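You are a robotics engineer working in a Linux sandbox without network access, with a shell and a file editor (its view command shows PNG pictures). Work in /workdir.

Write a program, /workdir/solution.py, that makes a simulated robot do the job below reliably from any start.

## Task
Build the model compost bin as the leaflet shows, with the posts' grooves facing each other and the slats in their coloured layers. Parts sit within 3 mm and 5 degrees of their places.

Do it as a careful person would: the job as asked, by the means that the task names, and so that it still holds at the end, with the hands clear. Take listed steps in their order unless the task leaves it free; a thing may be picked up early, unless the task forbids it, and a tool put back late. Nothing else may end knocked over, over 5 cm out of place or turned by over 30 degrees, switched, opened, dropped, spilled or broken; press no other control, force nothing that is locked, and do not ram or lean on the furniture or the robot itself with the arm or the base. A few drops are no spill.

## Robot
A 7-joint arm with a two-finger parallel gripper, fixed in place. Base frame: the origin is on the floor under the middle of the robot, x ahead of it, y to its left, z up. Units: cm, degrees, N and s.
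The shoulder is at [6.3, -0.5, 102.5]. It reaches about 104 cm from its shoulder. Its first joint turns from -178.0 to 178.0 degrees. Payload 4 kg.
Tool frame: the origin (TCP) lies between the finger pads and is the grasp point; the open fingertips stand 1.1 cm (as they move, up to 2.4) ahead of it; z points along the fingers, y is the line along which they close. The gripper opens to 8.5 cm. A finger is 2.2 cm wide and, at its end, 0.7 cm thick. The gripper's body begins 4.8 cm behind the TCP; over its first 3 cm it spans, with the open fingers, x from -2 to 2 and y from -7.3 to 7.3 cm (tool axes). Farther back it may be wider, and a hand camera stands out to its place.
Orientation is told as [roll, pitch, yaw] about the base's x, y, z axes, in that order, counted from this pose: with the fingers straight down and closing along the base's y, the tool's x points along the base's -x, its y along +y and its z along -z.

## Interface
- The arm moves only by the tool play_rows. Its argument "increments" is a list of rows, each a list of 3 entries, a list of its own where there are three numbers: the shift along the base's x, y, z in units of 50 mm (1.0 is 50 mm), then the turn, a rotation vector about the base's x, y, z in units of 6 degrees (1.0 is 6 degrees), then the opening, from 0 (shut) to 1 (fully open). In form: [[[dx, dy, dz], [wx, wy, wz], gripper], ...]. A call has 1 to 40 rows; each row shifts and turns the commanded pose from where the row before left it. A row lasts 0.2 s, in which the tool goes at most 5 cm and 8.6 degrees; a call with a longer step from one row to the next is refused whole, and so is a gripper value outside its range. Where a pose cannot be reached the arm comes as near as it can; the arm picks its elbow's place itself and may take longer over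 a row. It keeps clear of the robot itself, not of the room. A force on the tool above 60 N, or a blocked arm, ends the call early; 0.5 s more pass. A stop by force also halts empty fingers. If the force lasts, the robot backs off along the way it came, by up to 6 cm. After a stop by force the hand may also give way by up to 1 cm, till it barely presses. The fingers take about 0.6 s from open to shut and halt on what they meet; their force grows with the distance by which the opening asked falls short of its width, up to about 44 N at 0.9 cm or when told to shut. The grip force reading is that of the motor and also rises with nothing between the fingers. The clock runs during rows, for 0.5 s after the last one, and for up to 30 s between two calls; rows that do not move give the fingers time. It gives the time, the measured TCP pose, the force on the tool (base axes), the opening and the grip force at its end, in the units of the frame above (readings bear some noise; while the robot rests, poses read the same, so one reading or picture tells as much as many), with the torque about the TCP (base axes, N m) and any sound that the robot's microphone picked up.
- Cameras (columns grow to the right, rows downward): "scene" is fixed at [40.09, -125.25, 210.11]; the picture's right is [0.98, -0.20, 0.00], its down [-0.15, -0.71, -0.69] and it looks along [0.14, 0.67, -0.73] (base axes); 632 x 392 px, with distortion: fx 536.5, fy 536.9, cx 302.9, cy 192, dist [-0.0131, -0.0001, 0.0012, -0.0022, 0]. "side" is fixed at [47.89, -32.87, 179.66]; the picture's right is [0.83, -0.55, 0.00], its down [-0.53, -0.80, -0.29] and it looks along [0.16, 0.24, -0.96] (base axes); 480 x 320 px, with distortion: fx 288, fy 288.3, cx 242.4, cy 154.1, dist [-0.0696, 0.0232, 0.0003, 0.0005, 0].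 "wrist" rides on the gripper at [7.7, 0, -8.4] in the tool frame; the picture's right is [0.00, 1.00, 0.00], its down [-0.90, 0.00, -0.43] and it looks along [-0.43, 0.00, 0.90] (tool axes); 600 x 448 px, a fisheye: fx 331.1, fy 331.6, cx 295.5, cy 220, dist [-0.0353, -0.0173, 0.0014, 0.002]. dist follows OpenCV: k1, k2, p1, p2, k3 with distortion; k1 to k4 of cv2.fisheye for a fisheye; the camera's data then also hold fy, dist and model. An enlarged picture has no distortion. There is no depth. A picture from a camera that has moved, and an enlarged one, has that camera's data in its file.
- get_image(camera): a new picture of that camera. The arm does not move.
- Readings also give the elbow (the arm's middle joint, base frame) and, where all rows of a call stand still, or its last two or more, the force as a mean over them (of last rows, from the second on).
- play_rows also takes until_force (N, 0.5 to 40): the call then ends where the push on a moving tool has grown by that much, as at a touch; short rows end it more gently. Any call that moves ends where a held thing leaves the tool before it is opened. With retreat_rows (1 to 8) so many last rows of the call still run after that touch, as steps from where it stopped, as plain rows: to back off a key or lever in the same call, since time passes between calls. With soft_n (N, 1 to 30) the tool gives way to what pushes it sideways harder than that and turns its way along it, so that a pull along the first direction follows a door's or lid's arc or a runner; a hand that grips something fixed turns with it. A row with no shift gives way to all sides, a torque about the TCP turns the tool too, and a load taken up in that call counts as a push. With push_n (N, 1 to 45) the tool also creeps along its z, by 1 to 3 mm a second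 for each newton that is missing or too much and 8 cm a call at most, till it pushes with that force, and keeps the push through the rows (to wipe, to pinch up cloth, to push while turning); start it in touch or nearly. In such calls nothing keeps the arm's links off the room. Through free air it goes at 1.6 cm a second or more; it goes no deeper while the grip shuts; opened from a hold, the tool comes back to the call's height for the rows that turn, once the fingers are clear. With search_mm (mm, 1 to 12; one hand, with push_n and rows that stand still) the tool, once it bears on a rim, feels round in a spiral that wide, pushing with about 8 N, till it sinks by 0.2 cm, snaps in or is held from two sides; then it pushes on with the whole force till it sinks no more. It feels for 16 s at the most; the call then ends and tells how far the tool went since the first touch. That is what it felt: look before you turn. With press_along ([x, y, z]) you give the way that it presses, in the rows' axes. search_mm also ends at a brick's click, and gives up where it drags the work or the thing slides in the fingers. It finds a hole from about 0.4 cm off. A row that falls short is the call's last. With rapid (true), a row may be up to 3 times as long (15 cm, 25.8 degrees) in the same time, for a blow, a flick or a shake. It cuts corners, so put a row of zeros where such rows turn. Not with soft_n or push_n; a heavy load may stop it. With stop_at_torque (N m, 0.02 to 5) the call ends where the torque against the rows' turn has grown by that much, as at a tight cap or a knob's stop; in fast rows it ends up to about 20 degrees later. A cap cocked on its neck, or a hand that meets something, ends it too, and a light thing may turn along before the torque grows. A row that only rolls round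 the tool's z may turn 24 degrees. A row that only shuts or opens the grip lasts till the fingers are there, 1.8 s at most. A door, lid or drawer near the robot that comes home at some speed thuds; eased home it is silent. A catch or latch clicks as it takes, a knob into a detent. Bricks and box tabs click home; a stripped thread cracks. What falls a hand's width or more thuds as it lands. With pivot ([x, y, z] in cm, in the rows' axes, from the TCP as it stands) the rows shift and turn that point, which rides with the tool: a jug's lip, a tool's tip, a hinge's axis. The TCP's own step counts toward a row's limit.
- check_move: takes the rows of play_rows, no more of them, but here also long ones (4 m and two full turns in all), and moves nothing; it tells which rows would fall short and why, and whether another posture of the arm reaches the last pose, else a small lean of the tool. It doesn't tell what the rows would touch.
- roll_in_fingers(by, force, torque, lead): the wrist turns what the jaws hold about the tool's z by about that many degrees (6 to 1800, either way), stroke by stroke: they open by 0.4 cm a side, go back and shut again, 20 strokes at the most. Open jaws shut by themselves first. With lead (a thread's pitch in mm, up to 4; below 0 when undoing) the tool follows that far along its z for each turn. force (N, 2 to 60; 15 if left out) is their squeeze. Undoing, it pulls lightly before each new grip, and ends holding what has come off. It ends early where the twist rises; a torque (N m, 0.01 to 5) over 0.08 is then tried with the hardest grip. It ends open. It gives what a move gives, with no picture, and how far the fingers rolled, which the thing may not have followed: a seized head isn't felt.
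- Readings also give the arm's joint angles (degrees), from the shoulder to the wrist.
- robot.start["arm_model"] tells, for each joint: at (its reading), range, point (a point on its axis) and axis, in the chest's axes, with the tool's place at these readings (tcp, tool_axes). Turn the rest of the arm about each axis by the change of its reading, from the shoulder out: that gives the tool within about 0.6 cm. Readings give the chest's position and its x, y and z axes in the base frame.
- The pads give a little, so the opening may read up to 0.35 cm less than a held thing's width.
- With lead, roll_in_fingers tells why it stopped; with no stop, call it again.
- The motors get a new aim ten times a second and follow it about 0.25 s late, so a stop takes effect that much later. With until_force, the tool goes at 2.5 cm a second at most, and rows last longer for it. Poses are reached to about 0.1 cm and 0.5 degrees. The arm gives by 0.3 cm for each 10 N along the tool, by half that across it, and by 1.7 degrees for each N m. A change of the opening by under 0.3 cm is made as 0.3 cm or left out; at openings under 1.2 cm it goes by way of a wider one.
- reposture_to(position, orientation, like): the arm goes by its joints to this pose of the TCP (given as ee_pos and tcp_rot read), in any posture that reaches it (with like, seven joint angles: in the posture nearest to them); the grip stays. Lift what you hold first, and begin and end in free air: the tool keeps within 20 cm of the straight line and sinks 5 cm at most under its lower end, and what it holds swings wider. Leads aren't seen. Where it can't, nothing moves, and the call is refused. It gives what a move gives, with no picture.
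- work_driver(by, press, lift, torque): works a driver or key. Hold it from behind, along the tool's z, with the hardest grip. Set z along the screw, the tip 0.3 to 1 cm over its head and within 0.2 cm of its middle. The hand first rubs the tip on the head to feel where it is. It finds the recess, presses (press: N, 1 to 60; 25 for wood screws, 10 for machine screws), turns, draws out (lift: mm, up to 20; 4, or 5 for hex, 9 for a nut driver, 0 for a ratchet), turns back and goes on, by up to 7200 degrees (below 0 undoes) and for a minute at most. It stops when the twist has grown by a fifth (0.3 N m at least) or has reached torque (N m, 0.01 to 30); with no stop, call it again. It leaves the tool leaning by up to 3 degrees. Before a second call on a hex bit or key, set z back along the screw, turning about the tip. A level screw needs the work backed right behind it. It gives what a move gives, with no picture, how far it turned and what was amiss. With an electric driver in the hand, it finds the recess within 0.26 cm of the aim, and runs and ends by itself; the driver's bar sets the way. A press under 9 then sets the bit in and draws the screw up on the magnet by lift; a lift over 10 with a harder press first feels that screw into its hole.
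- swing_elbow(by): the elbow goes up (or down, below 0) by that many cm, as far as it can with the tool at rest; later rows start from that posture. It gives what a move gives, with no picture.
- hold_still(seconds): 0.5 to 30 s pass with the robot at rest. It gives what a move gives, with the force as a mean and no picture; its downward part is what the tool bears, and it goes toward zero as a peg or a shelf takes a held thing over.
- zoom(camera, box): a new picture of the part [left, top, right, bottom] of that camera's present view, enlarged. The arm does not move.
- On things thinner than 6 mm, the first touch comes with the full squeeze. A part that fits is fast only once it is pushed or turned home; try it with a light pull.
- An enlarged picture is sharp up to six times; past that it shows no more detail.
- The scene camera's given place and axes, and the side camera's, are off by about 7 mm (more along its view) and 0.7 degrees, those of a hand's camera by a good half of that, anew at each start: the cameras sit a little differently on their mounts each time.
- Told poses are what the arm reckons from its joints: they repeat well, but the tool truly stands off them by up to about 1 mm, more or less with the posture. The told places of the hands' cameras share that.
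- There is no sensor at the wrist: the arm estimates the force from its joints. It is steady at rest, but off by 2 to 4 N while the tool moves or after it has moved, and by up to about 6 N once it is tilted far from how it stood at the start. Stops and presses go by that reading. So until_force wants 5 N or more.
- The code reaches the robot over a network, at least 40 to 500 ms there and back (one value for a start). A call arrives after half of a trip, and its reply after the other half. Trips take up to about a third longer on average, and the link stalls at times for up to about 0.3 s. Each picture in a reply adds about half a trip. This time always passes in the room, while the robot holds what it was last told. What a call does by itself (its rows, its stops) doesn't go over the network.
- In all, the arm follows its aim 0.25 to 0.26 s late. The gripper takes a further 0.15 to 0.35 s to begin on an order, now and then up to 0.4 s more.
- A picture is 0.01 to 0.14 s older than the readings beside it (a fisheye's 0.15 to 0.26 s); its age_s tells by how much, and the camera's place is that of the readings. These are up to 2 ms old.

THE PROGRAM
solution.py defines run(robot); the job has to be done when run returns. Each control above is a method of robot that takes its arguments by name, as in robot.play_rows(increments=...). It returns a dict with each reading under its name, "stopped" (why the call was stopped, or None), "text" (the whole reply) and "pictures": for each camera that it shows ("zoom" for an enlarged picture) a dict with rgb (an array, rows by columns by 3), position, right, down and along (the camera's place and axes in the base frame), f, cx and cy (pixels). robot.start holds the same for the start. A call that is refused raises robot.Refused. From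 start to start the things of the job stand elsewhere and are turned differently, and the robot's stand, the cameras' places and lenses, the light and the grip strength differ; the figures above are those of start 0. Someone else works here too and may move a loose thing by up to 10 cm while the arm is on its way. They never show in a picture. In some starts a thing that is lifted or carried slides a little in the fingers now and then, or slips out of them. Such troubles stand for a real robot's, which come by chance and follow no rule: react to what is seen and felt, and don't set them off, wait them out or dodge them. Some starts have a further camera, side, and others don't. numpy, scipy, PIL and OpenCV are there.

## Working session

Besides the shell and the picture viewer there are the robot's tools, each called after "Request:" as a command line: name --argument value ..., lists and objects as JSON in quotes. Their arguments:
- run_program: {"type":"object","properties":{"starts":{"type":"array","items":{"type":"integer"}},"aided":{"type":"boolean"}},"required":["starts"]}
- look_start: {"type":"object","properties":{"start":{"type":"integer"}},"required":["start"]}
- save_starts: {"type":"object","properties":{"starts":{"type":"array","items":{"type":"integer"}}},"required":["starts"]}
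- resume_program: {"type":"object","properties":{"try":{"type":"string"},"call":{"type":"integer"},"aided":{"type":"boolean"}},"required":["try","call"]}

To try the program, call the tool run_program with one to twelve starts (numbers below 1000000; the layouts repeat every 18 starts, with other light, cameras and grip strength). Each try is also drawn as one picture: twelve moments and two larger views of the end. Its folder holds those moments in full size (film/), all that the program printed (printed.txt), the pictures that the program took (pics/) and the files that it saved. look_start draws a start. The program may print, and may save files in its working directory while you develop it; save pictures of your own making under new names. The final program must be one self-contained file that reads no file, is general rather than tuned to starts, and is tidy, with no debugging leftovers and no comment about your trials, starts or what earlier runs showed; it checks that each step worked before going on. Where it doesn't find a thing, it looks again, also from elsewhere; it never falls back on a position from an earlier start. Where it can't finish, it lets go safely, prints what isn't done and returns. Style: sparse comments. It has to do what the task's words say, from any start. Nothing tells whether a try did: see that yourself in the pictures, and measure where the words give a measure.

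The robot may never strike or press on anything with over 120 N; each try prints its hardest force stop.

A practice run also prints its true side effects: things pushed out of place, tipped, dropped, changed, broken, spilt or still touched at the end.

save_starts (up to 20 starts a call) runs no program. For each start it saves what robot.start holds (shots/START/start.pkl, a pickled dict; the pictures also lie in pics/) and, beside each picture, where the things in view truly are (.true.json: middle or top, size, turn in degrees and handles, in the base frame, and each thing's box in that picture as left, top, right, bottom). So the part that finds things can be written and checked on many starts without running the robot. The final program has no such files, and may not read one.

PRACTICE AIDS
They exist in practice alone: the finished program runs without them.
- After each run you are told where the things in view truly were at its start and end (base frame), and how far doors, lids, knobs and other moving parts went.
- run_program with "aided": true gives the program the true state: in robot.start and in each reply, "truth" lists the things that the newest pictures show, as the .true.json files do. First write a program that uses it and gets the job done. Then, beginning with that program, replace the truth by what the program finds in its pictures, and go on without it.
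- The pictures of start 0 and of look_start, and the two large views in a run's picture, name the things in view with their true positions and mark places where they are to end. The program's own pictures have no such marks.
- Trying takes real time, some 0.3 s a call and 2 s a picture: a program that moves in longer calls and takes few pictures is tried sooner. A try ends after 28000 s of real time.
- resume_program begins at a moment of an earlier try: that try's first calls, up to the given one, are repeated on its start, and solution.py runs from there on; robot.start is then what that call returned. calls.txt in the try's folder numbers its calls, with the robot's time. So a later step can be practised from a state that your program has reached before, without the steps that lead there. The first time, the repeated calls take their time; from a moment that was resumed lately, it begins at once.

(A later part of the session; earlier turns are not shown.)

```bash
cd /workdir && cat src/g_job.py
```

```text
# ---------------------------------------------------------------- choosing the next move

STAGES = [[('post', k) for k in range(4)], [('tube',)], *[[('slat', k, layer) for k in range(4)] for layer in range(3)],
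          [('lid',)], [('thermometer',)]]
LIFT = {'post': 2.5, 'tube': 2.5, 'slat': 3.8, 'lid': 2.5, 'thermometer': 2.5}
LYING = {'post': ry(90), 'tube': ry(90), 'slat': rx(90), 'lid': rz(0), 'thermometer': ry(90 - REST_TILT)}
REGRASP, HARD, DEAD_END, ANY_COST = 8.0, 24.0, 45.0, 80.0
Drag = namedtuple('Drag', 'at shift')


class Site:
    """Where a part goes: the landmarks that fix the place, how deep the part sinks in, and the cost from there on."""

    def __init__(self, goal, depth=0.0, landmarks=(), key=None, settled=None):
        self.goal, self.depth, self.landmarks, self.key, self.settled, self.cost = goal, depth, landmarks, key, settled or goal, 0.0

    def goals(self, kind):
        return self.goal() @ (yaws(4) if kind == 'post' and not self.key else TWINS[kind])


def upright_at(point, heading):
    return pose(point, rz(heading))


def recess(kind, T, depth, key=None, posture=np.eye(4)):
    mouth = Part(kind, T)
    return Site(lambda: upright_at(mouth.T[:3, 3] - depth * UP, bearing(mouth.T[:3, 0])) @ posture, depth, [mouth], key)


def reach_of(part):
    return norm((part.middle - SHOULDER)[:2])


def handled(part):
    """The pose to take a part in: a far slat is tipped towards the robot within the play of its slot."""
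    away = carry(inv(part.T), SHOULDER)[1]
    if part.kind != 'slat' or not part.upright or abs(away) < 69:
        return part.T
    return part.T @ pose(0.55 * UP, rx(-4 * np.sign(away))) @ pose(-0.55 * UP)


def label(key):
    return '%s slat' % COLOURS[key[2]] if key[0] == 'slat' else key[0]


class Planner(Finder):
    def __init__(self, robot):
        super().__init__(robot)
        self.failed_grasps, self.rescues = [], 3

    def site(self, key):
        kind, base = key[0], self.base.T
        level = base[2, 3]
        if kind == 'post':
            a, b = CORNERS[key[1]]
            return recess('socket', base @ pose([PITCH * a, PITCH * b, 0], rz(90 * key[1])), SOCKET_DEPTH, key)
        if kind == 'tube':
            return recess('hole', base, SOCKET_DEPTH, key)
        if kind == 'slat':
            posts = [self.built['post', k % 4] for k in (key[1], key[1] + 1)]

            def in_grooves():
                a, b = carry(posts[0].T, [0.8, 0, POST_H]), carry(posts[1].T, [0, 0.8, POST_H])
                return upright_at([*(a + b)[:2] / 2, level + SLAT_H * key[2]], bearing(b - a))

            return Site(in_grooves, POST_H - SOCKET_DEPTH - SLAT_H * key[2], posts, key)
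        tube = self.built['tube',]
        height, depth = (POST_H, TUBE_H - POST_H) if kind == 'lid' else (TUBE_H, STEM_L)
        return Site(lambda: upright_at([*carry(tube.T, TUBE_H * UP)[:2], level - SOCKET_DEPTH + height], bearing(base[:3, 0])),
                    depth, [tube], key)

    def to_do(self):
        return [key for keys in STAGES for key in keys if key not in self.built]

    def open_sites(self):
        keys = next((keys for keys in STAGES if any(k not in self.built for k in keys)), [])
        return [self.site(k) for k in keys if k not in self.built]

    def adopt(self):
        """Counts the loose parts that sit in their places as built."""
        for site, part in itertools.product(self.open_sites(), self.loose):
            if part.name == label(site.key) and part in self.loose and site.key not in self.built:
                goal = site.goal()
                off = Solids(placed(goal, part.shape.solids)).distances(part.skin).min(0).max()
                if off < 0.4 and (part.kind != 'post' or norm(difference(goal, part.T)[1]) < 5):
                    log('  adopted', site.key, '%.2f' % off, np.r_[difference(nearest(site.goals(part.kind), part.T), part.T)])  #DBG
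                    self.loose.remove(part)
                    self.built[site.key] = part
                    return self.adopt()

    def things(self, part):
        return [s for p in self.parts() if p is not part and p.kind not in FLAT for s in p.solids()]

    def room_for(self, part, axes):
        """The part's pose with these axes on the roomiest free place, if there is any."""
        holes = [s for r in self.recesses() for s in r.solids(0.6)] if part.kind == 'thermometer' else []
        things, T, found = Solids(self.things(part) + holes), resting(part.shape, axes), []
        for flat in self.flats()[part.kind not in ('post', 'tube'):]:
            for step in itertools.product(np.linspace(-0.8, 0.8, 9), np.linspace(-0.8, 0.8, 9), [0]):
                place = carry(flat.T, step * flat.shape.solids[0][1])
                points = carry(shifted(T, place), part.shape.skin)
                room = things.gap(points, 8.0) if over(flat, points, -0.2).all() else 0
                if room > 1.0:
                    found.append((self.hazard(place) + strain(pose(place + 5 * UP, attitude(0))) - room / 2, place))
        return shifted(T, min(found, key=lambda f: f[0])[1]) if found else None

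    def empty_recesses(self, part):
        things = Solids(self.things(part))
        return [r for r in self.recesses() if r.kind == RECESSES[part.kind] and things.gap(r.skin + UP) > 0.8]

    def rests(self, part):
        """Sites to put a part down and take it anew, each list a step further from the bin."""
        if part.kind in RECESSES:
            empty = sorted(self.empty_recesses(part), key=lambda r: abs(reach_of(r) - 52))
            yield [recess(r.kind, r.T, SLOT_DEPTH) for r in empty[:4]]
            if part.kind == 'slat':
                yield [recess(r.kind, r.T, SLOT_DEPTH, None, resting(part.shape, ry(-90))) for r in empty]
        sites = []
        for heading in range(0, {'slat': 180, 'lid': 90}.get(part.kind, 360), 30):
            T = self.room_for(part, rz(heading) @ LYING[part.kind])
            if T is not None:
                sites.append(Site(lambda T=T: T))
                if part.kind == 'thermometer' and part.T[2, 2] < -0.5:
                    tip_up = T @ pose(-DIAL_R * T[2, :3] * [1, 1, 0]) @ turned(ry(REST_TILT + 10)) @ pose(DIAL_R * T[2, :3] * [1, 1, 0])
                    tip_up = raised(tip_up, carry(T, part.shape.skin)[:, 2].min() - carry(tip_up, part.shape.skin)[:, 2].min())
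                    sites.append(Site(lambda T=tip_up: T, settled=lambda T=T: T))
        yield sites

    def clearance(self, part, T):
        """How far a part must rise from T to come free."""
        world, points = self.world(part), carry(T, part.shape.skin)
        return next((h for h in np.arange(LIFT[part.kind], 12, 0.5) if world.gap(points + h * UP) > 0.1), LIFT[part.kind])

    def transfer(self, part, T, sites, bound):
        """Cost, grasp, goal and site of the cheapest move of a part from T, or as it is held."""
        options = [(goal, site) for site in sites if site.cost < bound for goal in site.goals(part.kind)]
        if not options:
            return None
        world, grasps = self.world(part), GRASPS[part.kind]
        if T is None:
            grasps, lift, around = Grasp(inv(self.grip)[None], [self.arm.width], np.zeros(1)), 0, None
        else:
            lift, around = self.clearance(part, T), world.plus(placed(T, part.shape.solids))
            for failed in self.failed_grasps:
                unlike = norm((T @ grasps.G - failed) * [3, 3, 3, 0.5], axis=(1, 2))
                grasps = grasps._replace(cost=grasps.cost + 6 * np.exp(-unlike ** 2))
        best = best_transfer(T, lift, grasps, [goal for goal, _ in options], [site.cost for _, site in options],
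                             sites[0].depth, around, world, bound)
        return best and (*best[:2], *options[best[2]])

    def journey(self, part, T, sites, direct=True):
        """The first move of the cheapest way to one of the sites, with as many rests as it takes."""
        levels = [sites]
        best = self.transfer(part, T, sites, ANY_COST) if direct else None
        rests = self.rests(part)
        while not best or best[0] > REGRASP * len(levels):
            level = next(rests, None)
            if level is None:
                break
            for rest in level:
                onward = DEAD_END
                for later in levels:
                    onward = (self.transfer(part, rest.settled(), later, onward) or [onward])[0]
                rest.cost = REGRASP + onward
            levels.append(level)
            best = self.transfer(part, T, level, best[0] if best else ANY_COST) or best
        return best

    def make_room(self, stuck):
        """A move that takes a neighbouring slat away from a part that the hand cannot get at."""
        def distance(thing):
            return Solids(thing.solids()).gap(stuck.skin, 30.0)

        slats = [p for p in self.loose if p.kind == 'slat' and p.upright and p is not stuck and distance(p) < 9]
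        for slat in sorted(slats, key=distance):
            sites = []
            for r in self.empty_recesses(slat):
                if distance(r) > distance(slat) + 3:
                    sites.append(recess(r.kind, r.T, SLOT_DEPTH))
                    sites[-1].cost = 40 / distance(r)
            move = self.transfer(slat, handled(slat), sites, ANY_COST)
            if move:
                return slat, move
        return None

    def free_shifts(self, part):
        """The shifts that a low part can make on its floor, the most promising first."""
        world, points, found = self.world(part), part.skin + 0.3 * UP, []
        things, least = Solids(self.things(part)), min(0.1, world.gap(points) - 0.05)
        if least < -0.3 or np.ptp(points[:, 2]) > 4:
            return []
        for way in unit(ring(1, 0, 18)[:, 0]):
            for length in range(1, 15):
                shift = length * way
                if (world.gap(points + shift) < least or self.floor(part.middle + shift + way) != self.floor(part.middle)
                        or way[0] < 0 and (points + shift)[:, 0].min() < self.front()):
                    break
                if length % 2 == 0:
                    room = things.gap(points + shift, 7.0) + things.gap(part.middle[None] + shift, 9.0)
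                    found.append((length / 3 - room + self.hazard(part.middle + shift) / 5, shift))
        return [shift for _, shift in sorted(found, key=lambda f: f[0])]

    def drag_for(self, part, sites):
        """How the shut fingertips can draw a part to where the hand gets at it."""
        world, length = self.world(part), np.ptp(part.shape.skin, axis=0).argmax()
        spots = part.middle + np.outer([0, -2, 2, -4, 4] if part.kind == 'slat' else [0], part.T[:3, length]) + 5 * UP
        if part.kind == 'thermometer':
            spots = carry(part.T, [[0, 0, DIAL_H / 2]]) + 5 * UP
        spots = spots - np.outer(Solids(part.solids()).hit(spots, -UP), UP)
        leans, tries = range(-40, 41, 10), 12
        poses = np.array([raised(backed(pose(spot, attitude(heading, lean)), fingertip(0)), 1.1 * abs(np.sin(np.radians(lean))))
                          for spot in spots for heading in range(0, 360, 15) for lean in leans])
        costs = effort(poses, BACK_OFF) + norm(poses[:, :2, 3] - part.middle[:2], axis=1) / 4
        poses = [poses[k] for k in np.argsort(costs) if costs[k] < ANY_COST
                 and cramped(world, [backed(poses[k], d) for d in (0, 2.5, BACK_OFF)], 0) < 2]
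        for shift in self.free_shifts(part):
            at = next((T for T in poses if strain(shifted(T, shift)) < 4 and cramped(
                world, line(T, shifted(T, shift), shifted(T, shift + 4 * UP)), 0) < 2), None)
            if at is not None:
                if self.journey(part, shifted(part.T, 0.85 * shift), sites):
                    return Drag(at, shift)
                tries -= 1
            if not tries:
                break
        return None

    def rescue(self):
        """A move that gets the thermometer out of a corner that the finished bin would close."""
        part = next((p for p in self.loose if p.kind == 'thermometer'), None)
        if not part or not self.rescues or any(key[0] == 'slat' for key in self.built):
            return None
        loose, built, rests = self.loose, self.built, next(self.rests(part))
        self.loose, self.built = [part], dict(built)
        for key in self.to_do()[:-1]:
            self.built[key] = Part(key[0], self.site(key).goal())
        easy = (self.journey(part, part.T, self.open_sites()) or [HARD])[0] < HARD
        for rest in [] if easy else rests:
            rest.cost = (self.transfer(part, rest.settled(), self.open_sites(), HARD) or [HARD])[0]
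        self.loose, self.built = loose, built
        move = None if easy else self.transfer(part, part.T, rests, ANY_COST)
        self.rescues -= bool(move)
        return move and (part, move)

    def plan(self):
        """The part to move next and its move; fallen parts go first, then the hardest to reach."""
        sites = self.open_sites()
        parts = sorted((p for p in self.loose if p.name == label(sites[0].key)), key=lambda p: (p.upright, -reach_of(p)))
        if not parts:
            self.unsure = True
            raise Trouble('no %s is in view' % label(sites[0].key))
        for part in parts:
            move = self.journey(part, handled(part), sites) or self.drag_for(part, sites)
            if move:
                return part, move
        plan = self.make_room(parts[0])
        if not plan:
            self.lose(parts[0])
            raise Trouble('the hand cannot get at the %s' % parts[0].name)
        return plan


# ---------------------------------------------------------------- picking and placing

# The points of each part that enter first, and how far they may be off.
LEADING = {'post': (rectangle(1.2, 1.2, 0), 0.08), 'tube': ([[0, 0, 0]], 0.08), 'lid': ([[0, 0, 0]], 0.12),
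           'slat': (rectangle(6.35, 0.3, 0), 0.18), 'thermometer': ([[0, 0, -STEM_L]], 0.25)}
PROBES = [(0, 0), (0, 0), (1, 0), (-1, 0), (0, 0.7), (0, -0.7), (2, 0), (-2, 0)]
MAX_SETBACKS, MAX_IDLE_STEPS = 5, 24


class Job(Planner):
    def pick(self, part, grasp):
        """Returns False, with the hand empty, if the part has to be planned for again."""
        arm = self.arm
        arm.set_opening(grasp.width + PLAY)
        if self.inspect(handled(part) @ grasp.G, [part]) > 1.0:
            return False
        seen_from, at = arm.tool, handled(part) @ grasp.G
        self.travel(backed(at, BACK_OFF))
        if norm(difference(seen_from, arm.tool)[0]) > 4:
            known, change = part.T, self.measure(part)
            if change is None or change > 0.6:
                self.lose(part)
                return False
            part.T = known

        def give_up(reason):
            arm.set_opening(grasp.width + PLAY)
            self.held = None
            self.failed_grasps.append(at)
            self.lose(part)
            arm.move(backed(arm.aim, BACK_OFF), pace=1.5)
            raise Trouble(reason % part.name)

        to_the_floor = 0.22 if grasp.width in (SLAT_H, 2 * STEM_R) else 0.0
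        if not arm.follow([raised(at, -to_the_floor)], 0.5, until_force=12):
            give_up('the hand met something on the way to the %s')
        arm.set_opening(0)
        log('  closed', arm.width, arm.reply['finger_force'], arm.force, np.r_[difference(at, arm.tool)])  #DBG
        if not max(0.1, grasp.width - 0.45) < arm.width < grasp.width + 0.25:
            give_up('the fingers missed the %s')
        self.held, self.grip, arm.loaded = part, pose(carry(inv(arm.tool), at[:3, 3]) * [1, 0, 1]) @ inv(grasp.G), True
        way_out = self.clearance(part, part.T) * (handled(part)[:3, 2] if part.upright else UP)
        if not arm.follow([shifted(arm.aim, way_out)], 0.5, until_force=25):
            give_up('the %s did not come up with the hand')
        return True

    def drag(self, part, at, shift):
        arm = self.arm
        arm.set_opening(0)
        self.travel(backed(at, BACK_OFF))
        self.lose(part)
        arm.follow([at, raised(at, -0.25)], 0.5, until_force=6)
        log('  touch', np.r_[difference(at, arm.tool)], arm.force)  #DBG
        if norm(difference(at, arm.tool)[0]) < 0.6:
            arm.follow([shifted(arm.aim, shift)], 0.5, push_n=7, press_along=[0, 0, -1])
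            log('  dragged', shift, np.r_[difference(at, arm.tool)], arm.force)  #DBG
            arm.aim, part.T = arm.tool, shifted(part.T, shift)
        arm.move(raised(arm.aim, 4.0), pace=1.5)

    def lower(self, goal, depth):
        """Feels the held part in through the mouth and down; returns how high over its seat it stopped."""
        arm, middle = self.arm, self.held.shape.middle
        sag = arm.tool[2, 3] - arm.aim[2, 3]

        def height(tool):
            return (carry(tool @ self.grip, middle) - carry(goal, middle))[2]

        for level in [*np.arange(depth - 0.45, 0.5, -1.6), -0.25]:
            free = arm.follow([raised(arm.aim, level - height(arm.aim) - sag)], 0.3, until_force=14)
            log('    h %.2f' % level, np.r_[difference(arm.aim, arm.tool)], arm.force, arm.reply['wrist_torque'])  #DBG
            if not free or height(arm.tool) - level > 0.22:
                break
        return height(arm.tool)

    def insert(self, site, goal):
        arm, part = self.arm, self.held
        points, play = LEADING[part.kind]
        if slant(goal[:3, 2]) > 5:
            points = part.shape.skin[carry(resting(part.shape, goal[:3, :3]), part.shape.skin)[:, 2] < 0.05]
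        for probe in PROBES:
            if site.landmarks:
                self.inspect(raised(goal, site.depth) @ inv(self.grip), site.landmarks)
            else:
                self.travel(raised(goal, 3) @ inv(self.grip))
            self.measure_grip()
            goal = nearest(site.goals(part.kind), goal)
            above = raised(goal, site.depth + 0.8) @ inv(self.grip)
            above = shifted(above, rz(bearing(above[:3, 1]) - 90) @ [*probe, 0] * play)
            self.travel(above)
            if site.landmarks:
                arm.settle(above, carry(self.grip, points), 0.3 * play)
            short = self.lower(goal, site.depth)
            log('  lowered to %.2f' % short, probe)  #DBG
            if short < np.clip(0.4 * site.depth, 0.5, 0.9):
                return goal
            arm.follow([raised(arm.aim, above[2, 3] + 1.0 - arm.aim[2, 3])], 0.6)
        raise Trouble('the %s does not go in' % part.name)

    def release(self, T, rise):
        arm = self.arm
        arm.follow([raised(arm.aim, max(0.0, arm.tool[2, 3] - arm.aim[2, 3] - 0.05))])
        self.held.T, self.held = T, None
        arm.set_opening(arm.width + 1.0)
        arm.move(raised(arm.aim, rise), pace=1.5)

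    def place(self, goal, site):
        """Puts the held part in a site, and looks at how it sits."""
        part = self.held
        part.hints = [part.T, goal]
        goal = self.insert(site, goal)
        tool = self.arm.tool
        self.release(site.settled() @ inv(site.goal()) @ goal, max(4.0, site.depth + 1.5) if part.kind == 'slat' else 4.0)
        if site.key:
            self.inspect(tool, [part], fitted=True)
            self.adopt()
        if part in self.loose:
            self.lose(part)

    def let_go(self):
        """Lowers the held part till it touches, and opens the hand."""
        arm, part = self.arm, self.held
        low = carry(arm.aim, self.load())[:, 2].min()
        arm.follow([raised(arm.aim, TABLE - 0.3 - low)], 0.5, until_force=8)
        self.release(arm.tool @ self.grip, 4.0)
        self.lose(part)

    def put_down(self, anywhere):
        part = self.held
        move = None if anywhere else self.journey(part, None, self.open_sites(), False)
        note_move(self, part, move)  #DBG
        if move:
            return self.place(*move[2:])
        T = self.room_for(part, (self.arm.tool @ self.grip)[:3, :3])
        if T is not None:
            self.travel(raised(T, 3) @ inv(self.grip))
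        self.let_go()

    def withdraw(self):
        """Raises the hand clear, and finds out whether it still holds its part."""
        arm, part = self.arm, self.held
        arm.loaded = False
        arm.follow([arm.aim] * 3)
        if part and arm.width < 0.1:
            part.hints, part.T, self.held = [part.T] + part.hints[-1:], arm.tool @ self.grip, None
            self.lose(part)
        if self.held:
            arm.loaded = True
            arm.follow([raised(arm.aim, self.clearance(part, arm.tool @ self.grip))], 0.6, until_force=25)
        else:
            above = lifted(arm.aim, arm.aim[2, 3] + TABLE + 20 - carry(arm.aim, self.body())[:, 2].min())
            arm.follow([raised(arm.aim, 2.0)] + ([] if above is None else [above]), 2.0, until_force=25)

    def step(self):
        self.refresh()
        self.adopt()
        save_state(self)  #DBG
        if self.open_sites():
            part, move = self.rescue() or self.plan()
            note_move(self, part, move)  #DBG
            if isinstance(move, Drag):
                self.drag(part, *move)
            elif self.pick(part, move[1]):
                self.place(*move[2:])

    def build(self):
        """Works through the leaflet; returns why it gave up, if it did."""
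        setbacks, idle, least, reason = 0, 0, len(self.to_do()), 'no headway'
        restore(self)  #DBG
        while self.to_do() and setbacks <= MAX_SETBACKS and idle <= MAX_IDLE_STEPS:
            try:
                if setbacks:
                    self.withdraw()
                if self.held:
                    self.put_down(setbacks > 2)
                else:
                    self.step()
                setbacks = 0
            except (Trouble, self.robot.Refused) as trouble:
                log('TROUBLE', trouble, 't', self.arm.reply['time_s'], 'call', DBG['calls'], self.arm.tool[:3, 3])  #DBG
                print('trouble:', trouble)  #DBG
                setbacks, reason = setbacks + 1, trouble
            idle, least = (0, len(self.to_do())) if len(self.to_do()) < least else (idle + 1, least)
        return reason

    def finish(self):
        for action in (self.withdraw, lambda: self.held and self.let_go(), self.withdraw):
            with contextlib.suppress(Trouble, self.robot.Refused):
                action()


def run(robot):
    robot = start_log(robot)  #DBG
    job = Job(robot)
    try:  #DBG
        reason = job.build()
        job.finish()
    finally:  #DBG
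        end_log(job)  #DBG
    if job.to_do():
        print('Not done (%s): %s' % (reason, ', '.join(map(label, job.to_do()))))
```

```bash
cd /workdir && wc -l runs/019_start6/log.txt runs/019_start16/log.txt && grep -n "TROUBLE\|keep" runs/019_start16/log.txt | head -50
```

```text
  1814 runs/019_start6/log.txt
   817 runs/019_start16/log.txt
  2631 total
157:   keep thermometer 0.78 gap 0.09 [ 60.33 -39.98  76.59] [-0.04 -0.22 -0.97] [-0.16 -0.96  0.23] 
312:TROUBLE a part slipped out of the fingers t 430.9 call 209 [ 69.43 -14.61  85.47]
323:   keep brown slat 0.89 gap -0.00 [ 68.02 -11.93  75.11] [-0.11  0.99  0.1 ] [-0.99 -0.11  0.01] truth - found [-0.12 -0.17 -0.21] {'name': 'brown slat', 'size': [12.7, 0.6, 3.2], 'yaw': 96.0, 'tilt': 91, 'foot_top_z': [74.0, 75.9]}
344:   keep brown slat 0.96 gap 0.01 [ 49.47 -42.74  75.67] [0.5  0.87 0.  ] [ 0.87 -0.5   0.  ] truth - found [-0.17 -0.06 -0.17] {'name': 'brown slat', 'size': [12.7, 0.6, 3.2], 'yaw': -120.0, 'tilt': 90, 'foot_top_z': [75.2, 75.8]}
364:   keep brown slat 0.97 gap 0.00 [ 49.35 -42.82  75.67] [0.5  0.87 0.  ] [-0.87  0.5   0.  ] truth - found [-0.15 -0.08 -0.17] {'name': 'brown slat', 'size': [12.7, 0.6, 3.2], 'yaw': -120.0, 'tilt': 90, 'foot_top_z': [75.2, 75.8]}
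385:   keep brown slat 0.89 gap 0.02 [ 49.36 -42.87  75.68] [0. 1. 0.] [-1.  0.  0.] truth - found [-0.16 -0.13 -0.18] {'name': 'brown slat', 'size': [12.7, 0.6, 3.2], 'yaw': 90.0, 'tilt': 90, 'foot_top_z': [75.2, 75.8]}
404:   keep brown slat 0.99 gap -0.00 [ 46.4  -42.95  75.66] [-0.5   0.87  0.  ] [0.87 0.5  0.  ] truth - found [-0.2  -0.05 -0.16] {'name': 'brown slat', 'size': [12.7, 0.6, 3.2], 'yaw': 120.0, 'tilt': 90, 'foot_top_z': [75.2, 75.8]}
424:TROUBLE the brown slat is not where it was t 745.6 call 359 [ 44.35 -39.5   80.26]
436:   keep brown slat 0.98 gap -0.03 [ 45.49 -47.54  75.63] [ 0.56 -0.83  0.  ] [0.83 0.56 0.  ] truth - found [-0.19 -0.06 -0.13] {'name': 'brown slat', 'size': [12.7, 0.6, 3.2], 'yaw': 124.0, 'tilt': 90, 'foot_top_z': [75.2, 75.8]}
444:TROUBLE a part slipped out of the fingers t 817.9 call 395 [ 49.63 -44.55  80.88]
454:   keep brown slat 0.99 gap 0.00 [ 49.82 -43.18  75.66] [-0.47  0.88  0.  ] [0.88 0.47 0.  ] truth - found [-0.12 -0.12 -0.16] {'name': 'brown slat', 'size': [12.7, 0.6, 3.2], 'yaw': 118.0, 'tilt': 90, 'foot_top_z': [75.2, 75.8]}
474:   keep brown slat 0.93 gap 0.00 [ 49.4  -42.7   75.66] [-0.  1.  0.] [1. 0. 0.] truth - found [-0.2  -0.1  -0.16] {'name': 'brown slat', 'size': [12.7, 0.6, 3.2], 'yaw': 90.0, 'tilt': 90, 'foot_top_z': [75.2, 75.8]}
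497:   keep brown slat 0.88 gap -0.02 [ 49.44 -42.81  75.64] [-0.  1.  0.] [-1. -0.  0.] truth - found [-0.14 -0.09 -0.14] {'name': 'brown slat', 'size': [12.7, 0.6, 3.2], 'yaw': -90.0, 'tilt': 90, 'foot_top_z': [75.2, 75.8]}
518:   keep brown slat 0.85 gap -0.04 [ 49.2  -36.73  75.62] [-1.  0.  0.] [0. 1. 0.] truth - found [-0.1  -0.07 -0.12] {'name': 'brown slat', 'size': [12.7, 0.6, 3.2], 'yaw': 180.0, 'tilt': 90, 'foot_top_z': [75.2, 75.8]}
539:   keep brown slat 0.96 gap 0.02 [ 49.35 -42.82  75.68] [0.49 0.87 0.  ] [-0.87  0.49  0.  ] truth - found [-0.15 -0.08 -0.18] {'name': 'brown slat', 'size': [12.7, 0.6, 3.2], 'yaw': -120.0, 'tilt': 90, 'foot_top_z': [75.2, 75.8]}
561:   keep brown slat 0.92 gap 0.02 [ 49.49 -42.76  75.67] [ 0.01  1.   -0.  ] [ 1.   -0.01  0.  ] truth - found [-0.19 -0.14 -0.17] {'name': 'brown slat', 'size': [12.7, 0.6, 3.2], 'yaw': 90.0, 'tilt': 90, 'foot_top_z': [75.2, 75.8]}
584:   keep brown slat 0.84 gap -0.02 [ 49.27 -36.6   75.63] [-1.    0.01 -0.  ] [0.01 1.   0.  ] truth - found [-0.17 -0.1  -0.13] {'name': 'brown slat', 'size': [12.7, 0.6, 3.2], 'yaw': 180.0, 'tilt': 90, 'foot_top_z': [75.2, 75.8]}
604:   keep brown slat 0.84 gap -0.04 [ 49.23 -36.68  75.62] [-1.  0.  0.] [0. 1. 0.] truth - found [-0.13 -0.02 -0.12] {'name': 'brown slat', 'size': [12.7, 0.6, 3.2], 'yaw': 180.0, 'tilt': 90, 'foot_top_z': [75.2, 75.8]}
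626:   keep brown slat 0.88 gap 0.00 [ 49.45 -42.82  75.66] [ 0.  1. -0.] [-1.  0.  0.] truth - found [-0.15 -0.08 -0.16] {'name': 'brown slat', 'size': [12.7, 0.6, 3.2], 'yaw': -90.0, 'tilt': 90, 'foot_top_z': [75.2, 75.8]}
647:   keep brown slat 0.72 gap -0.05 [ 49.35 -36.77  75.6 ] [-1. -0.  0.] [-0.  1.  0.] truth - found [-0.15 -0.03 -0.1 ] {'name': 'brown slat', 'size': [12.7, 0.6, 3.2], 'yaw': -180.0, 'tilt': 90, 'foot_top_z': [75.2, 75.8]}
666:   keep brown slat 0.88 gap -0.01 [ 49.18 -36.65  75.64] [-1. -0.  0.] [-0.  1.  0.] truth - found [-0.08 -0.05 -0.14] {'name': 'brown slat', 'size': [12.7, 0.6, 3.2], 'yaw': -180.0, 'tilt': 90, 'foot_top_z': [75.2, 75.8]}
687:   keep brown slat 0.89 gap -0.00 [ 49.22 -36.56  75.65] [-1. -0.  0.] [-0.  1.  0.] truth - found [-0.12 -0.04 -0.15] {'name': 'brown slat', 'size': [12.7, 0.6, 3.2], 'yaw': 0.0, 'tilt': 90, 'foot_top_z': [75.2, 75.8]}
708:   keep brown slat 0.97 gap 0.00 [ 49.36 -39.85  75.67] [-0.86 -0.5  -0.  ] [-0.5   0.86  0.  ] truth - found [-0.16 -0.05 -0.17] {'name': 'brown slat', 'size': [12.7, 0.6, 3.2], 'yaw': -150.0, 'tilt': 90, 'foot_top_z': [75.2, 75.8]}
729:   keep brown slat 0.96 gap -0.01 [ 49.32 -39.78  75.64] [-0.87  0.5  -0.  ] [0.5  0.87 0.  ] truth - found [-0.12 -0.12 -0.14] {'name': 'brown slat', 'size': [12.7, 0.6, 3.2], 'yaw': -30.0, 'tilt': 90, 'foot_top_z': [75.2, 75.8]}
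749:   keep brown slat 0.98 gap 0.03 [ 46.35 -42.97  75.69] [-0.5   0.87  0.  ] [0.87 0.5  0.  ] truth - found [-0.15 -0.03 -0.19] {'name': 'brown slat', 'size': [12.7, 0.6, 3.2], 'yaw': -60.0, 'tilt': 90, 'foot_top_z': [75.2, 75.8]}
770:   keep brown slat 0.95 gap -0.01 [ 46.36 -42.94  75.65] [-0.5   0.87  0.  ] [0.87 0.5  0.  ] truth - found [-0.16 -0.06 -0.15] {'name': 'brown slat', 'size': [12.7, 0.6, 3.2], 'yaw': -60.0, 'tilt': 90, 'foot_top_z': [75.2, 75.8]}
778:TROUBLE a part slipped out of the fingers t 1843.5 call 863 [ 48.94 -40.03  79.37]
788:   keep brown slat 0.97 gap -0.01 [ 46.76 -40.88  75.65] [ 0.28 -0.96 -0.  ] [0.96 0.28 0.  ] truth - found [-0.16 -0.12 -0.15] {'name': 'brown slat', 'size': [12.7, 0.6, 3.2], 'yaw': -74.0, 'tilt': 90, 'foot_top_z': [75.2, 75.8]}
807:   keep brown slat 0.99 gap 0.00 [ 46.45 -42.92  75.67] [-0.5   0.87  0.  ] [0.87 0.5  0.  ] truth - found [-0.15 -0.08 -0.17] {'name': 'brown slat', 'size': [12.7, 0.6, 3.2], 'yaw': -60.0, 'tilt': 90, 'foot_top_z': [75.2, 75.8]}
```

```bash
cd /workdir && sed -n 295,470p runs/019_start16/log.txt | cut -c1-220
```

```text
  [027] refit hole share 1.00 shot 47 [ 54.55 -19.83  76.32] 75.2 moved [-0.01 -0.    0.    0.   -0.   -3.2 ]
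  [028] grip tube share 0.97 shot 48 [ 57.64 -21.3   78.86] -11.4 moved [-0.02 -0.03  0.05  0.    0.07  0.02]
   settled 2 0.024
    h 1.05 [-0.06  0.02  0.04  0.1  -0.36  0.16] [-2.  -1.6 -0.6] [0.11, -0.35, 0.16]
    h -0.25 [-0.09  0.03  0.16  0.05 -0.44  0.16] [-1.1 -1.4  2.1] [0.19, -0.23, 0.02]
  lowered to -0.10 (0, 0)
        colour tube 0.61 edges 0.91
        colour tube 0.61 edges 0.91
  [029] refit tube share 0.89 shot 49 [ 54.59 -19.75  74.89] -14.8 moved [ 0.04  0.08  0.07  0.09 -0.17 -0.01]
  adopted ('tube',) 0.11 [-0.01  0.04  0.07  0.1  -0.16 -6.71]
== ('slat', 0, 0) brown slat [68.61  1.12 76.04] z0 cost 1.0 leans 15 15 w 0.6 [-1.37  0.    4.07] t 405.4 real 575 call 200
        colour brown slat 0.94 edges 0.56
        colour brown slat 0.94 edges 0.91
  [030] refit brown slat share 0.91 shot 50 [68.5   1.03 74.45] 90.1 moved [-0.11 -0.1   0.01 -0.   -0.02  0.02]
  closed 0.59 22.7 [-2.9 -1.1  1.3] [-0.07  0.02  0.05  0.04 -0.31 -0.05]
   carry 20 heights 3.0 4.5 14.4
   !! t 430.9 stopped in row 31: the held thing left the tool; the commanded pose is now the measured one ['stopped in row 31: the held thing left the tool; the commanded pose is now the measured one']
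TROUBLE a part slipped out of the fingers t 430.9 call 209 [ 69.43 -14.61  85.47]
   lump brown slat [ 69.34 -15.86  75.6 ] shots 50 54 (array([ 67.99, -11.76,  76.21]), array([ 0.11, -0.99, -0.04]))
   lump brown slat [ 67.99 -11.76  75.6 ] shots 54 58 (array([ 67.9 , -11.54,  76.43]), array([ 0.11, -0.99, -0.1 ]))
        colour brown slat 0.98 edges 0.89
        colour brown slat 0.98 edges 0.89
        colour brown slat 0.98 edges 0.89
        colour brown slat 0.05 edges 0.12
        colour brown slat 0.13 edges 0.39
        colour brown slat 0.03 edges 0.00
        colour brown slat 0.96 edges 0.51
  [031] examine brown slat share 0.89 shot 58 [ 66.43 -12.1   75.12] 96.4 moved [ 0.02 -0.04  0.32 -0.92  9.05  0.96]
   keep brown slat 0.89 gap -0.00 [ 68.02 -11.93  75.11] [-0.11  0.99  0.1 ] [-0.99 -0.11  0.01] truth - found [-0.12 -0.17 -0.21] {'name': 'brown slat', 'size': [12.7, 0.6, 3.2], 'yaw': 96.0, 'tilt': 91, 'foot_top_z': [
== rest z90 [ 47.98 -42.03] brown slat [ 68.02 -11.93  75.11] z90 cost 57.8 leans -1 5 w 3.2 [ 4.2  -2.26  1.6 ] t 479.3 real 657 call 236
        colour brown slat 0.99 edges 1.00
        colour brown slat 0.99 edges 1.00
  [032] refit brown slat share 1.00 shot 59 [ 69.64 -11.8   75.08] 96.4 moved [ 0.03 -0.05 -0.01  0.02 -0.02 -0.01]
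  closed 3.21 23.4 [-1.2 -0.7  0.2] [ 0.09  0.02 -0.08 -0.04  0.06  0.01]
   carry 34 heights 3.2 6.3 10.2
     truth - prior [0.07 0.04 0.18] truth - found [-0.03  0.    0.16] {'size': [12.7, 0.6, 3.2], 'yaw': -121.0, 'tilt': 91, 'foot_top_z': [78.1, 78.9]}
  [033] grip brown slat share 0.96 shot 60 [ 48.13 -41.87  78.68] -120.6 moved [ 0.1   0.    0.01  0.28 -0.13  0.6 ]
    h -0.25 [ 0.12  0.02  0.32 -0.33 -0.12 -0.02] [-2.7  0.1  5.8] [0.12, -0.4, 0.15]
  lowered to 0.01 (0, 0)
   off [0.11 0.12 0.05] [0.14 0.28 0.01] [-14.7  26.1  18.2  99.3  -4.9  36.7 -11.3]
   lump brown slat [ 49.36 -42.83  76.92] shots 60 64 (array([ 49.39, -42.6 ,  77.31]), array([-0.5 , -0.87,  0.01]))
        colour brown slat 0.98 edges 0.95
        colour brown slat 0.98 edges 0.95
        colour brown slat 0.98 edges 0.95
        colour brown slat 0.98 edges 0.95
        colour brown slat 0.00 edges 0.00
        colour brown slat 0.98 edges 0.95
        colour brown slat 0.98 edges 0.96
  [034] examine brown slat share 0.96 shot 64 [ 48.08 -41.94  75.67] 60.1 moved [-0.04 -0.04  0.33 -0.02 -0.44  0.01]
   keep brown slat 0.96 gap 0.01 [ 49.47 -42.74  75.67] [0.5  0.87 0.  ] [ 0.87 -0.5   0.  ] truth - found [-0.17 -0.06 -0.17] {'name': 'brown slat', 'size': [12.7, 0.6, 3.2], 'yaw': -120.0, 'tilt': 90, 'foot_top_z': [75
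== rest z90 [ 47.98 -42.03] brown slat [ 49.47 -42.74  75.67] z90 cost 57.0 leans -0 0 w 3.2 [0.   2.18 1.6 ] t 550.3 real 728 call 267
   elbow [-31.3  47.7  31.7  57.2 -23.2  80.5 -62.2]
        colour brown slat 0.98 edges 0.93
        colour brown slat 0.98 edges 0.93
  [035] refit brown slat share 0.93 shot 65 [ 48.11 -42.02  75.68] 60.1 moved [ 0.03 -0.08  0.    0.05 -0.04  0.  ]
  closed 3.21 23.4 [-1.5 -0.6  0.1] [-0.03 -0.08 -0.16 -0.15  0.09 -0.2 ]
     truth - prior [0.05 0.02 0.16] truth - found [0.05 0.08 0.14] {'size': [12.7, 0.6, 3.2], 'yaw': -120.0, 'tilt': 90, 'foot_top_z': [78.2, 78.8]}
  [036] grip brown slat share 0.96 shot 66 [ 48.01 -42.1   78.58] 60.1 moved [ 0.01 -0.04  0.02  2.11 -0.18 -0.21]
    h -0.25 [ 0.01 -0.09  0.35 -0.04 -0.23  0.11] [-1.9 -0.5  6.6] [0.23, -0.28, 0.01]
  lowered to 0.07 (0, 0)
   lump brown slat [ 49.36 -42.83  76.92] shots 66 70 (array([ 49.29, -42.66,  77.3 ]), array([-0.5 , -0.87,  0.  ]))
        colour brown slat 0.98 edges 0.97
        colour brown slat 0.98 edges 0.97
        colour brown slat 0.98 edges 0.97
        colour brown slat 0.98 edges 0.97
        colour brown slat 0.98 edges 0.97
        colour brown slat 0.98 edges 0.97
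        colour brown slat 0.98 edges 0.97
  [037] examine brown slat share 0.97 shot 70 [ 47.96 -42.02  75.67] 60.1 moved [-0.04 -0.05  0.33 -0.08 -0.56 -0.  ]
   keep brown slat 0.97 gap 0.00 [ 49.35 -42.82  75.67] [0.5  0.87 0.  ] [-0.87  0.5   0.  ] truth - found [-0.15 -0.08 -0.17] {'name': 'brown slat', 'size': [12.7, 0.6, 3.2], 'yaw': -120.0, 'tilt': 90, 'foot_top_z': [75
== rest z90 [ 47.76 -42.83] brown slat [ 49.35 -42.82  75.67] z90 cost 57.1 leans 0 0 w 3.2 [ 0.   -2.18  1.6 ] t 609.8 real 789 call 296
        colour brown slat 0.98 edges 1.00
        colour brown slat 0.98 edges 1.00
  [038] refit brown slat share 1.00 shot 71 [ 50.65 -43.63  75.68] 60.1 moved [-0.09 -0.01  0.01 -0.04  0.03 -0.03]
  closed 3.21 24.3 [-1.1 -0.9  0.6] [ 0.01 -0.05 -0.2   0.28 -0.17 -0.16]
   carry 9 heights 3.1 4.3 5.1
     tight 0.92 loose 0.96 [-0.05 -0.05  0.01  2.12 -0.47 -0.14]
     truth - prior [0.01 0.1  0.1 ] truth - found [0.06 0.17 0.1 ] {'size': [12.7, 0.6, 3.2], 'yaw': 90.0, 'tilt': 90, 'foot_top_z': [78.2, 78.8]}
  [039] grip brown slat share 0.92 shot 72 [ 47.88 -42.84  78.53] -90.1 moved [-0.05 -0.05  0.    2.54 -0.18 -0.14]
    h -0.25 [ 0.   -0.1   0.2  -0.02 -0.14 -0.07] [-4.1 -0.4  5.4] [0.19, -0.45, 0.1]
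  lowered to 0.04 (0, 0)
   lump brown slat [ 49.36 -42.83  76.92] shots 72 76 (array([ 49.34, -42.79,  77.04]), array([-0.  , -1.  , -0.02]))
        colour brown slat 0.98 edges 0.88
        colour brown slat 0.98 edges 0.87
        colour brown slat 0.98 edges 0.88
        colour brown slat 0.98 edges 0.86
        colour brown slat 0.53 edges 0.13
        colour brown slat 0.98 edges 0.86
        colour brown slat 0.98 edges 0.89
  [040] examine brown slat share 0.89 shot 76 [ 47.76 -42.87  75.68] 89.9 moved [-0.    0.    0.32  0.36 -0.35  0.06]
   keep brown slat 0.89 gap 0.02 [ 49.36 -42.87  75.68] [0. 1. 0.] [-1.  0.  0.] truth - found [-0.16 -0.13 -0.18] {'name': 'brown slat', 'size': [12.7, 0.6, 3.2], 'yaw': 90.0, 'tilt': 90, 'foot_top_z': [75.2, 75.8]}
== rest z90 [ 47.75 -42.12] brown slat [ 49.36 -42.87  75.68] z90 cost 57.0 leans 0 0 w 3.2 [ 0.   -2.18  1.6 ] t 672.5 real 856 call 325
        colour brown slat 0.98 edges 1.00
        colour brown slat 0.98 edges 1.00
  [041] refit brown slat share 1.00 shot 77 [ 50.96 -42.92  75.65] 89.9 moved [ 0.   -0.05 -0.03 -0.   -0.02 -0.01]
  closed 3.21 24.2 [-1.7 -0.8  1.5] [-0.03 -0.05 -0.2  -0.23  0.11  0.03]
     truth - prior [-0.    0.08  0.11] truth - found [-0.02  0.15  0.13] {'size': [12.7, 0.6, 3.2], 'yaw': 120.0, 'tilt': 90, 'foot_top_z': [78.2, 78.8]}
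  [042] grip brown slat share 0.96 shot 78 [ 47.82 -42.14  78.7 ] 120.0 moved [ 0.01 -0.04 -0.02  2.51 -0.18 -0.26]
    h -0.25 [-0.01 -0.08  0.27  0.14 -0.28 -0.04] [-2.6  0.8  5.7] [0.24, -0.14, 0.14]
  lowered to 0.04 (0, 0)
   lump brown slat [ 46.37 -42.92  76.92] shots 78 82 (array([ 46.4 , -42.85,  76.9 ]), array([-0.5 ,  0.87, -0.  ]))
        colour brown slat 0.99 edges 0.99
        colour brown slat 0.99 edges 0.99
        colour brown slat 0.99 edges 0.99
        colour brown slat 0.99 edges 0.99
        colour brown slat 0.31 edges 0.24
        colour brown slat 0.99 edges 0.99
        colour brown slat 0.99 edges 0.99
  [043] examine brown slat share 0.99 shot 82 [ 45.01 -43.75  75.66] 120.0 moved [ 0.03 -0.05  0.27  0.93 -1.01  0.  ]
   keep brown slat 0.99 gap -0.00 [ 46.4  -42.95  75.66] [-0.5   0.87  0.  ] [0.87 0.5  0.  ] truth - found [-0.2  -0.05 -0.16] {'name': 'brown slat', 'size': [12.7, 0.6, 3.2], 'yaw': 120.0, 'tilt': 90, 'foot_top_z': [75
== rest z90 [ 50.07 -41.17] brown slat [ 46.4  -42.95  75.66] z90 cost 57.2 leans 0 0 w 3.2 [0.   2.18 1.6 ] t 729.5 real 912 call 353
        colour brown slat 0.07 edges 0.20
        colour brown slat 0.03 edges 0.24
  [044] refit brown slat share 0.04 shot 83 [ 45.06 -43.75  75.65] 119.8 moved [ 0.05 -0.   -0.   -0.   -0.01 -0.14]
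        colour brown slat 0.07 edges 0.24
        colour brown slat 0.02 edges 0.14
        colour brown slat 0.00 edges 0.36
        colour brown slat 0.09 edges 0.14
        colour brown slat 0.01 edges 0.27
  [045] refit brown slat share 0.05 shot 83 [ 45.07 -43.76  75.65] 119.9 moved [ 0.05 -0.01 -0.   -0.   -0.01 -0.1 ]
        colour brown slat 0.06 edges 0.21
        colour brown slat 0.03 edges 0.18
  [046] refit brown slat share 0.04 shot 84 [ 45.05 -43.82  75.66] 120.3 moved [ 0.04 -0.07  0.    0.01  0.    0.36]
        colour brown slat 0.06 edges 0.21
        colour brown slat 0.00 edges 0.39
        colour brown slat 0.00 edges 0.39
        colour brown slat 0.02 edges 0.21
        colour brown slat 0.03 edges 0.14
  [047] refit brown slat share 0.04 shot 84 [ 46.17 -45.25  75.66] 124.0 moved [ 1.15 -1.51 -0.    0.    0.    4.06]
TROUBLE the brown slat is not where it was t 745.6 call 359 [ 44.35 -39.5   80.26]
   off [-0.03 -0.02 -0.17] [-0.03 -0.41 -0.25] [-13.4  24.   21.6 104.   -6.5  33.8 -10.5]
   lump brown slat [ 46.4  -42.95  76.92] shots 84 88 (array([ 45.63, -47.32,  76.99]), array([-0.56,  0.83,  0.01]))
   lump brown slat [ 45.63 -47.32  76.92] shots 88 92 (array([ 45.53, -47.57,  76.94]), array([-0.56,  0.83, -0.01]))
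        colour brown slat 0.99 edges 0.98
        colour brown slat 0.99 edges 0.98
        colour brown slat 0.99 edges 0.98
        colour brown slat 0.02 edges 0.21
        colour brown slat 0.02 edges 0.26
        colour brown slat 0.02 edges 0.15
        colour brown slat 0.99 edges 0.98
  [048] examine brown slat share 0.98 shot 92 [ 46.81 -46.65  75.63] -56.0 moved [ 0.05  0.04 -0.05 -3.56  5.91  0.03]
   keep brown slat 0.98 gap -0.03 [ 45.49 -47.54  75.63] [ 0.56 -0.83  0.  ] [0.83 0.56 0.  ] truth - found [-0.19 -0.06 -0.13] {'name': 'brown slat', 'size': [12.7, 0.6, 3.2], 'yaw': 124.0, 'tilt': 90, 'foot_top_z': [75
== rest z90 [ 48.47 -38.4 ] brown slat [ 45.49 -47.54  75.63] z90 cost 57.4 leans 0 0 w 3.2 [ 0.   -2.18  1.6 ] t 792.6 real 972 call 386
        colour brown slat 0.99 edges 0.96
        colour brown slat 0.99 edges 0.96
  [049] refit brown slat share 0.96 shot 93 [ 44.15 -48.45  75.62] -56.0 moved [-0.01 -0.01 -0.   -0.    0.    0.01]
  closed 3.21 24.4 [-2.  -1.3  0.4] [-0.03 -0.05 -0.1  -0.07  0.12  0.4 ]
   carry 12 heights 3.1 4.3 5.1
   !! t 817.9 stopped in row 5: the held thing left the tool; the commanded pose is now the measured one ['stopped in row 5: the held thing left the tool; the commanded pose is now the measured one']
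TROUBLE a part slipped out of the fingers t 817.9 call 395 [ 49.63 -44.55  80.88]
   lump brown slat [ 49.61 -44.53  76.92] shots 93 97 (array([ 49.86, -43.26,  76.9 ]), array([-0.47,  0.88, -0.01]))
        colour brown slat 0.99 edges 0.99
        colour brown slat 0.99 edges 0.99
        colour brown slat 0.99 edges 0.99
        colour brown slat 0.54 edges 0.14
        colour brown slat 0.02 edges 0.06
        colour brown slat 0.27 edges 0.09
        colour brown slat 0.98 edges 0.99
  [050] examine brown slat share 0.99 shot 97 [ 48.41 -43.93  75.66] 118.0 moved [-0.02  0.04  0.33  0.1  -0.04 -0.07]
   keep brown slat 0.99 gap 0.00 [ 49.82 -43.18  75.66] [-0.47  0.88  0.  ] [0.88 0.47 0.  ] truth - found [-0.12 -0.12 -0.16] {'name': 'brown slat', 'size': [12.7, 0.6, 3.2], 'yaw': 118.0, 'tilt': 90, 'foot_top_z': [75.
== rest z90 [ 47.76 -42.83] brown slat [ 49.82 -43.18  75.66] z90 cost 57.1 leans 0 0 w 3.2 [0.   2.18 1.6 ] t 847.9 real 1026 call 410
        colour brown slat 0.99 edges 0.96
        colour brown slat 0.99 edges 0.96
  [051] refit brown slat share 0.96 shot 98 [ 48.4  -43.96  75.65] 118.0 moved [-0.01 -0.03 -0.01 -0.01  0.    0.02]
  closed 3.21 23.9 [-1.1 -1.9  1.2] [ 0.01  0.07 -0.11  0.06 -0.12 -0.17]
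     tight 0.92 loose 0.96 [-0.01 -0.05 -0.01  2.55 -0.27 -0.23]
     truth - prior [0.03 0.06 0.13] truth - found [0.05 0.15 0.14] {'size': [12.7, 0.6, 3.2], 'yaw': 90.0, 'tilt': 91, 'foot_top_z': [78.3, 78.9]}
  [052] grip brown slat share 0.92 shot 99 [ 47.85 -42.76  78.66] 90.4 moved [-0.01 -0.05 -0.01  2.82 -0.13 -0.23]
    h -0.25 [ 0.    0.04  0.41  0.14 -0.12  0.02] [-4.5  0.   6.4] [0.1, -0.59, 0.2]
  lowered to 0.05 (0, 0)
   lump brown slat [ 49.36 -42.83  76.92] shots 99 103 (array([ 49.39, -42.63,  77.02]), array([-0.  , -1.  , -0.02]))
        colour brown slat 0.98 edges 0.93
        colour brown slat 0.98 edges 0.93
        colour brown slat 0.98 edges 0.93
        colour brown slat 0.98 edges 0.93
        colour brown slat 0.52 edges 0.17
```

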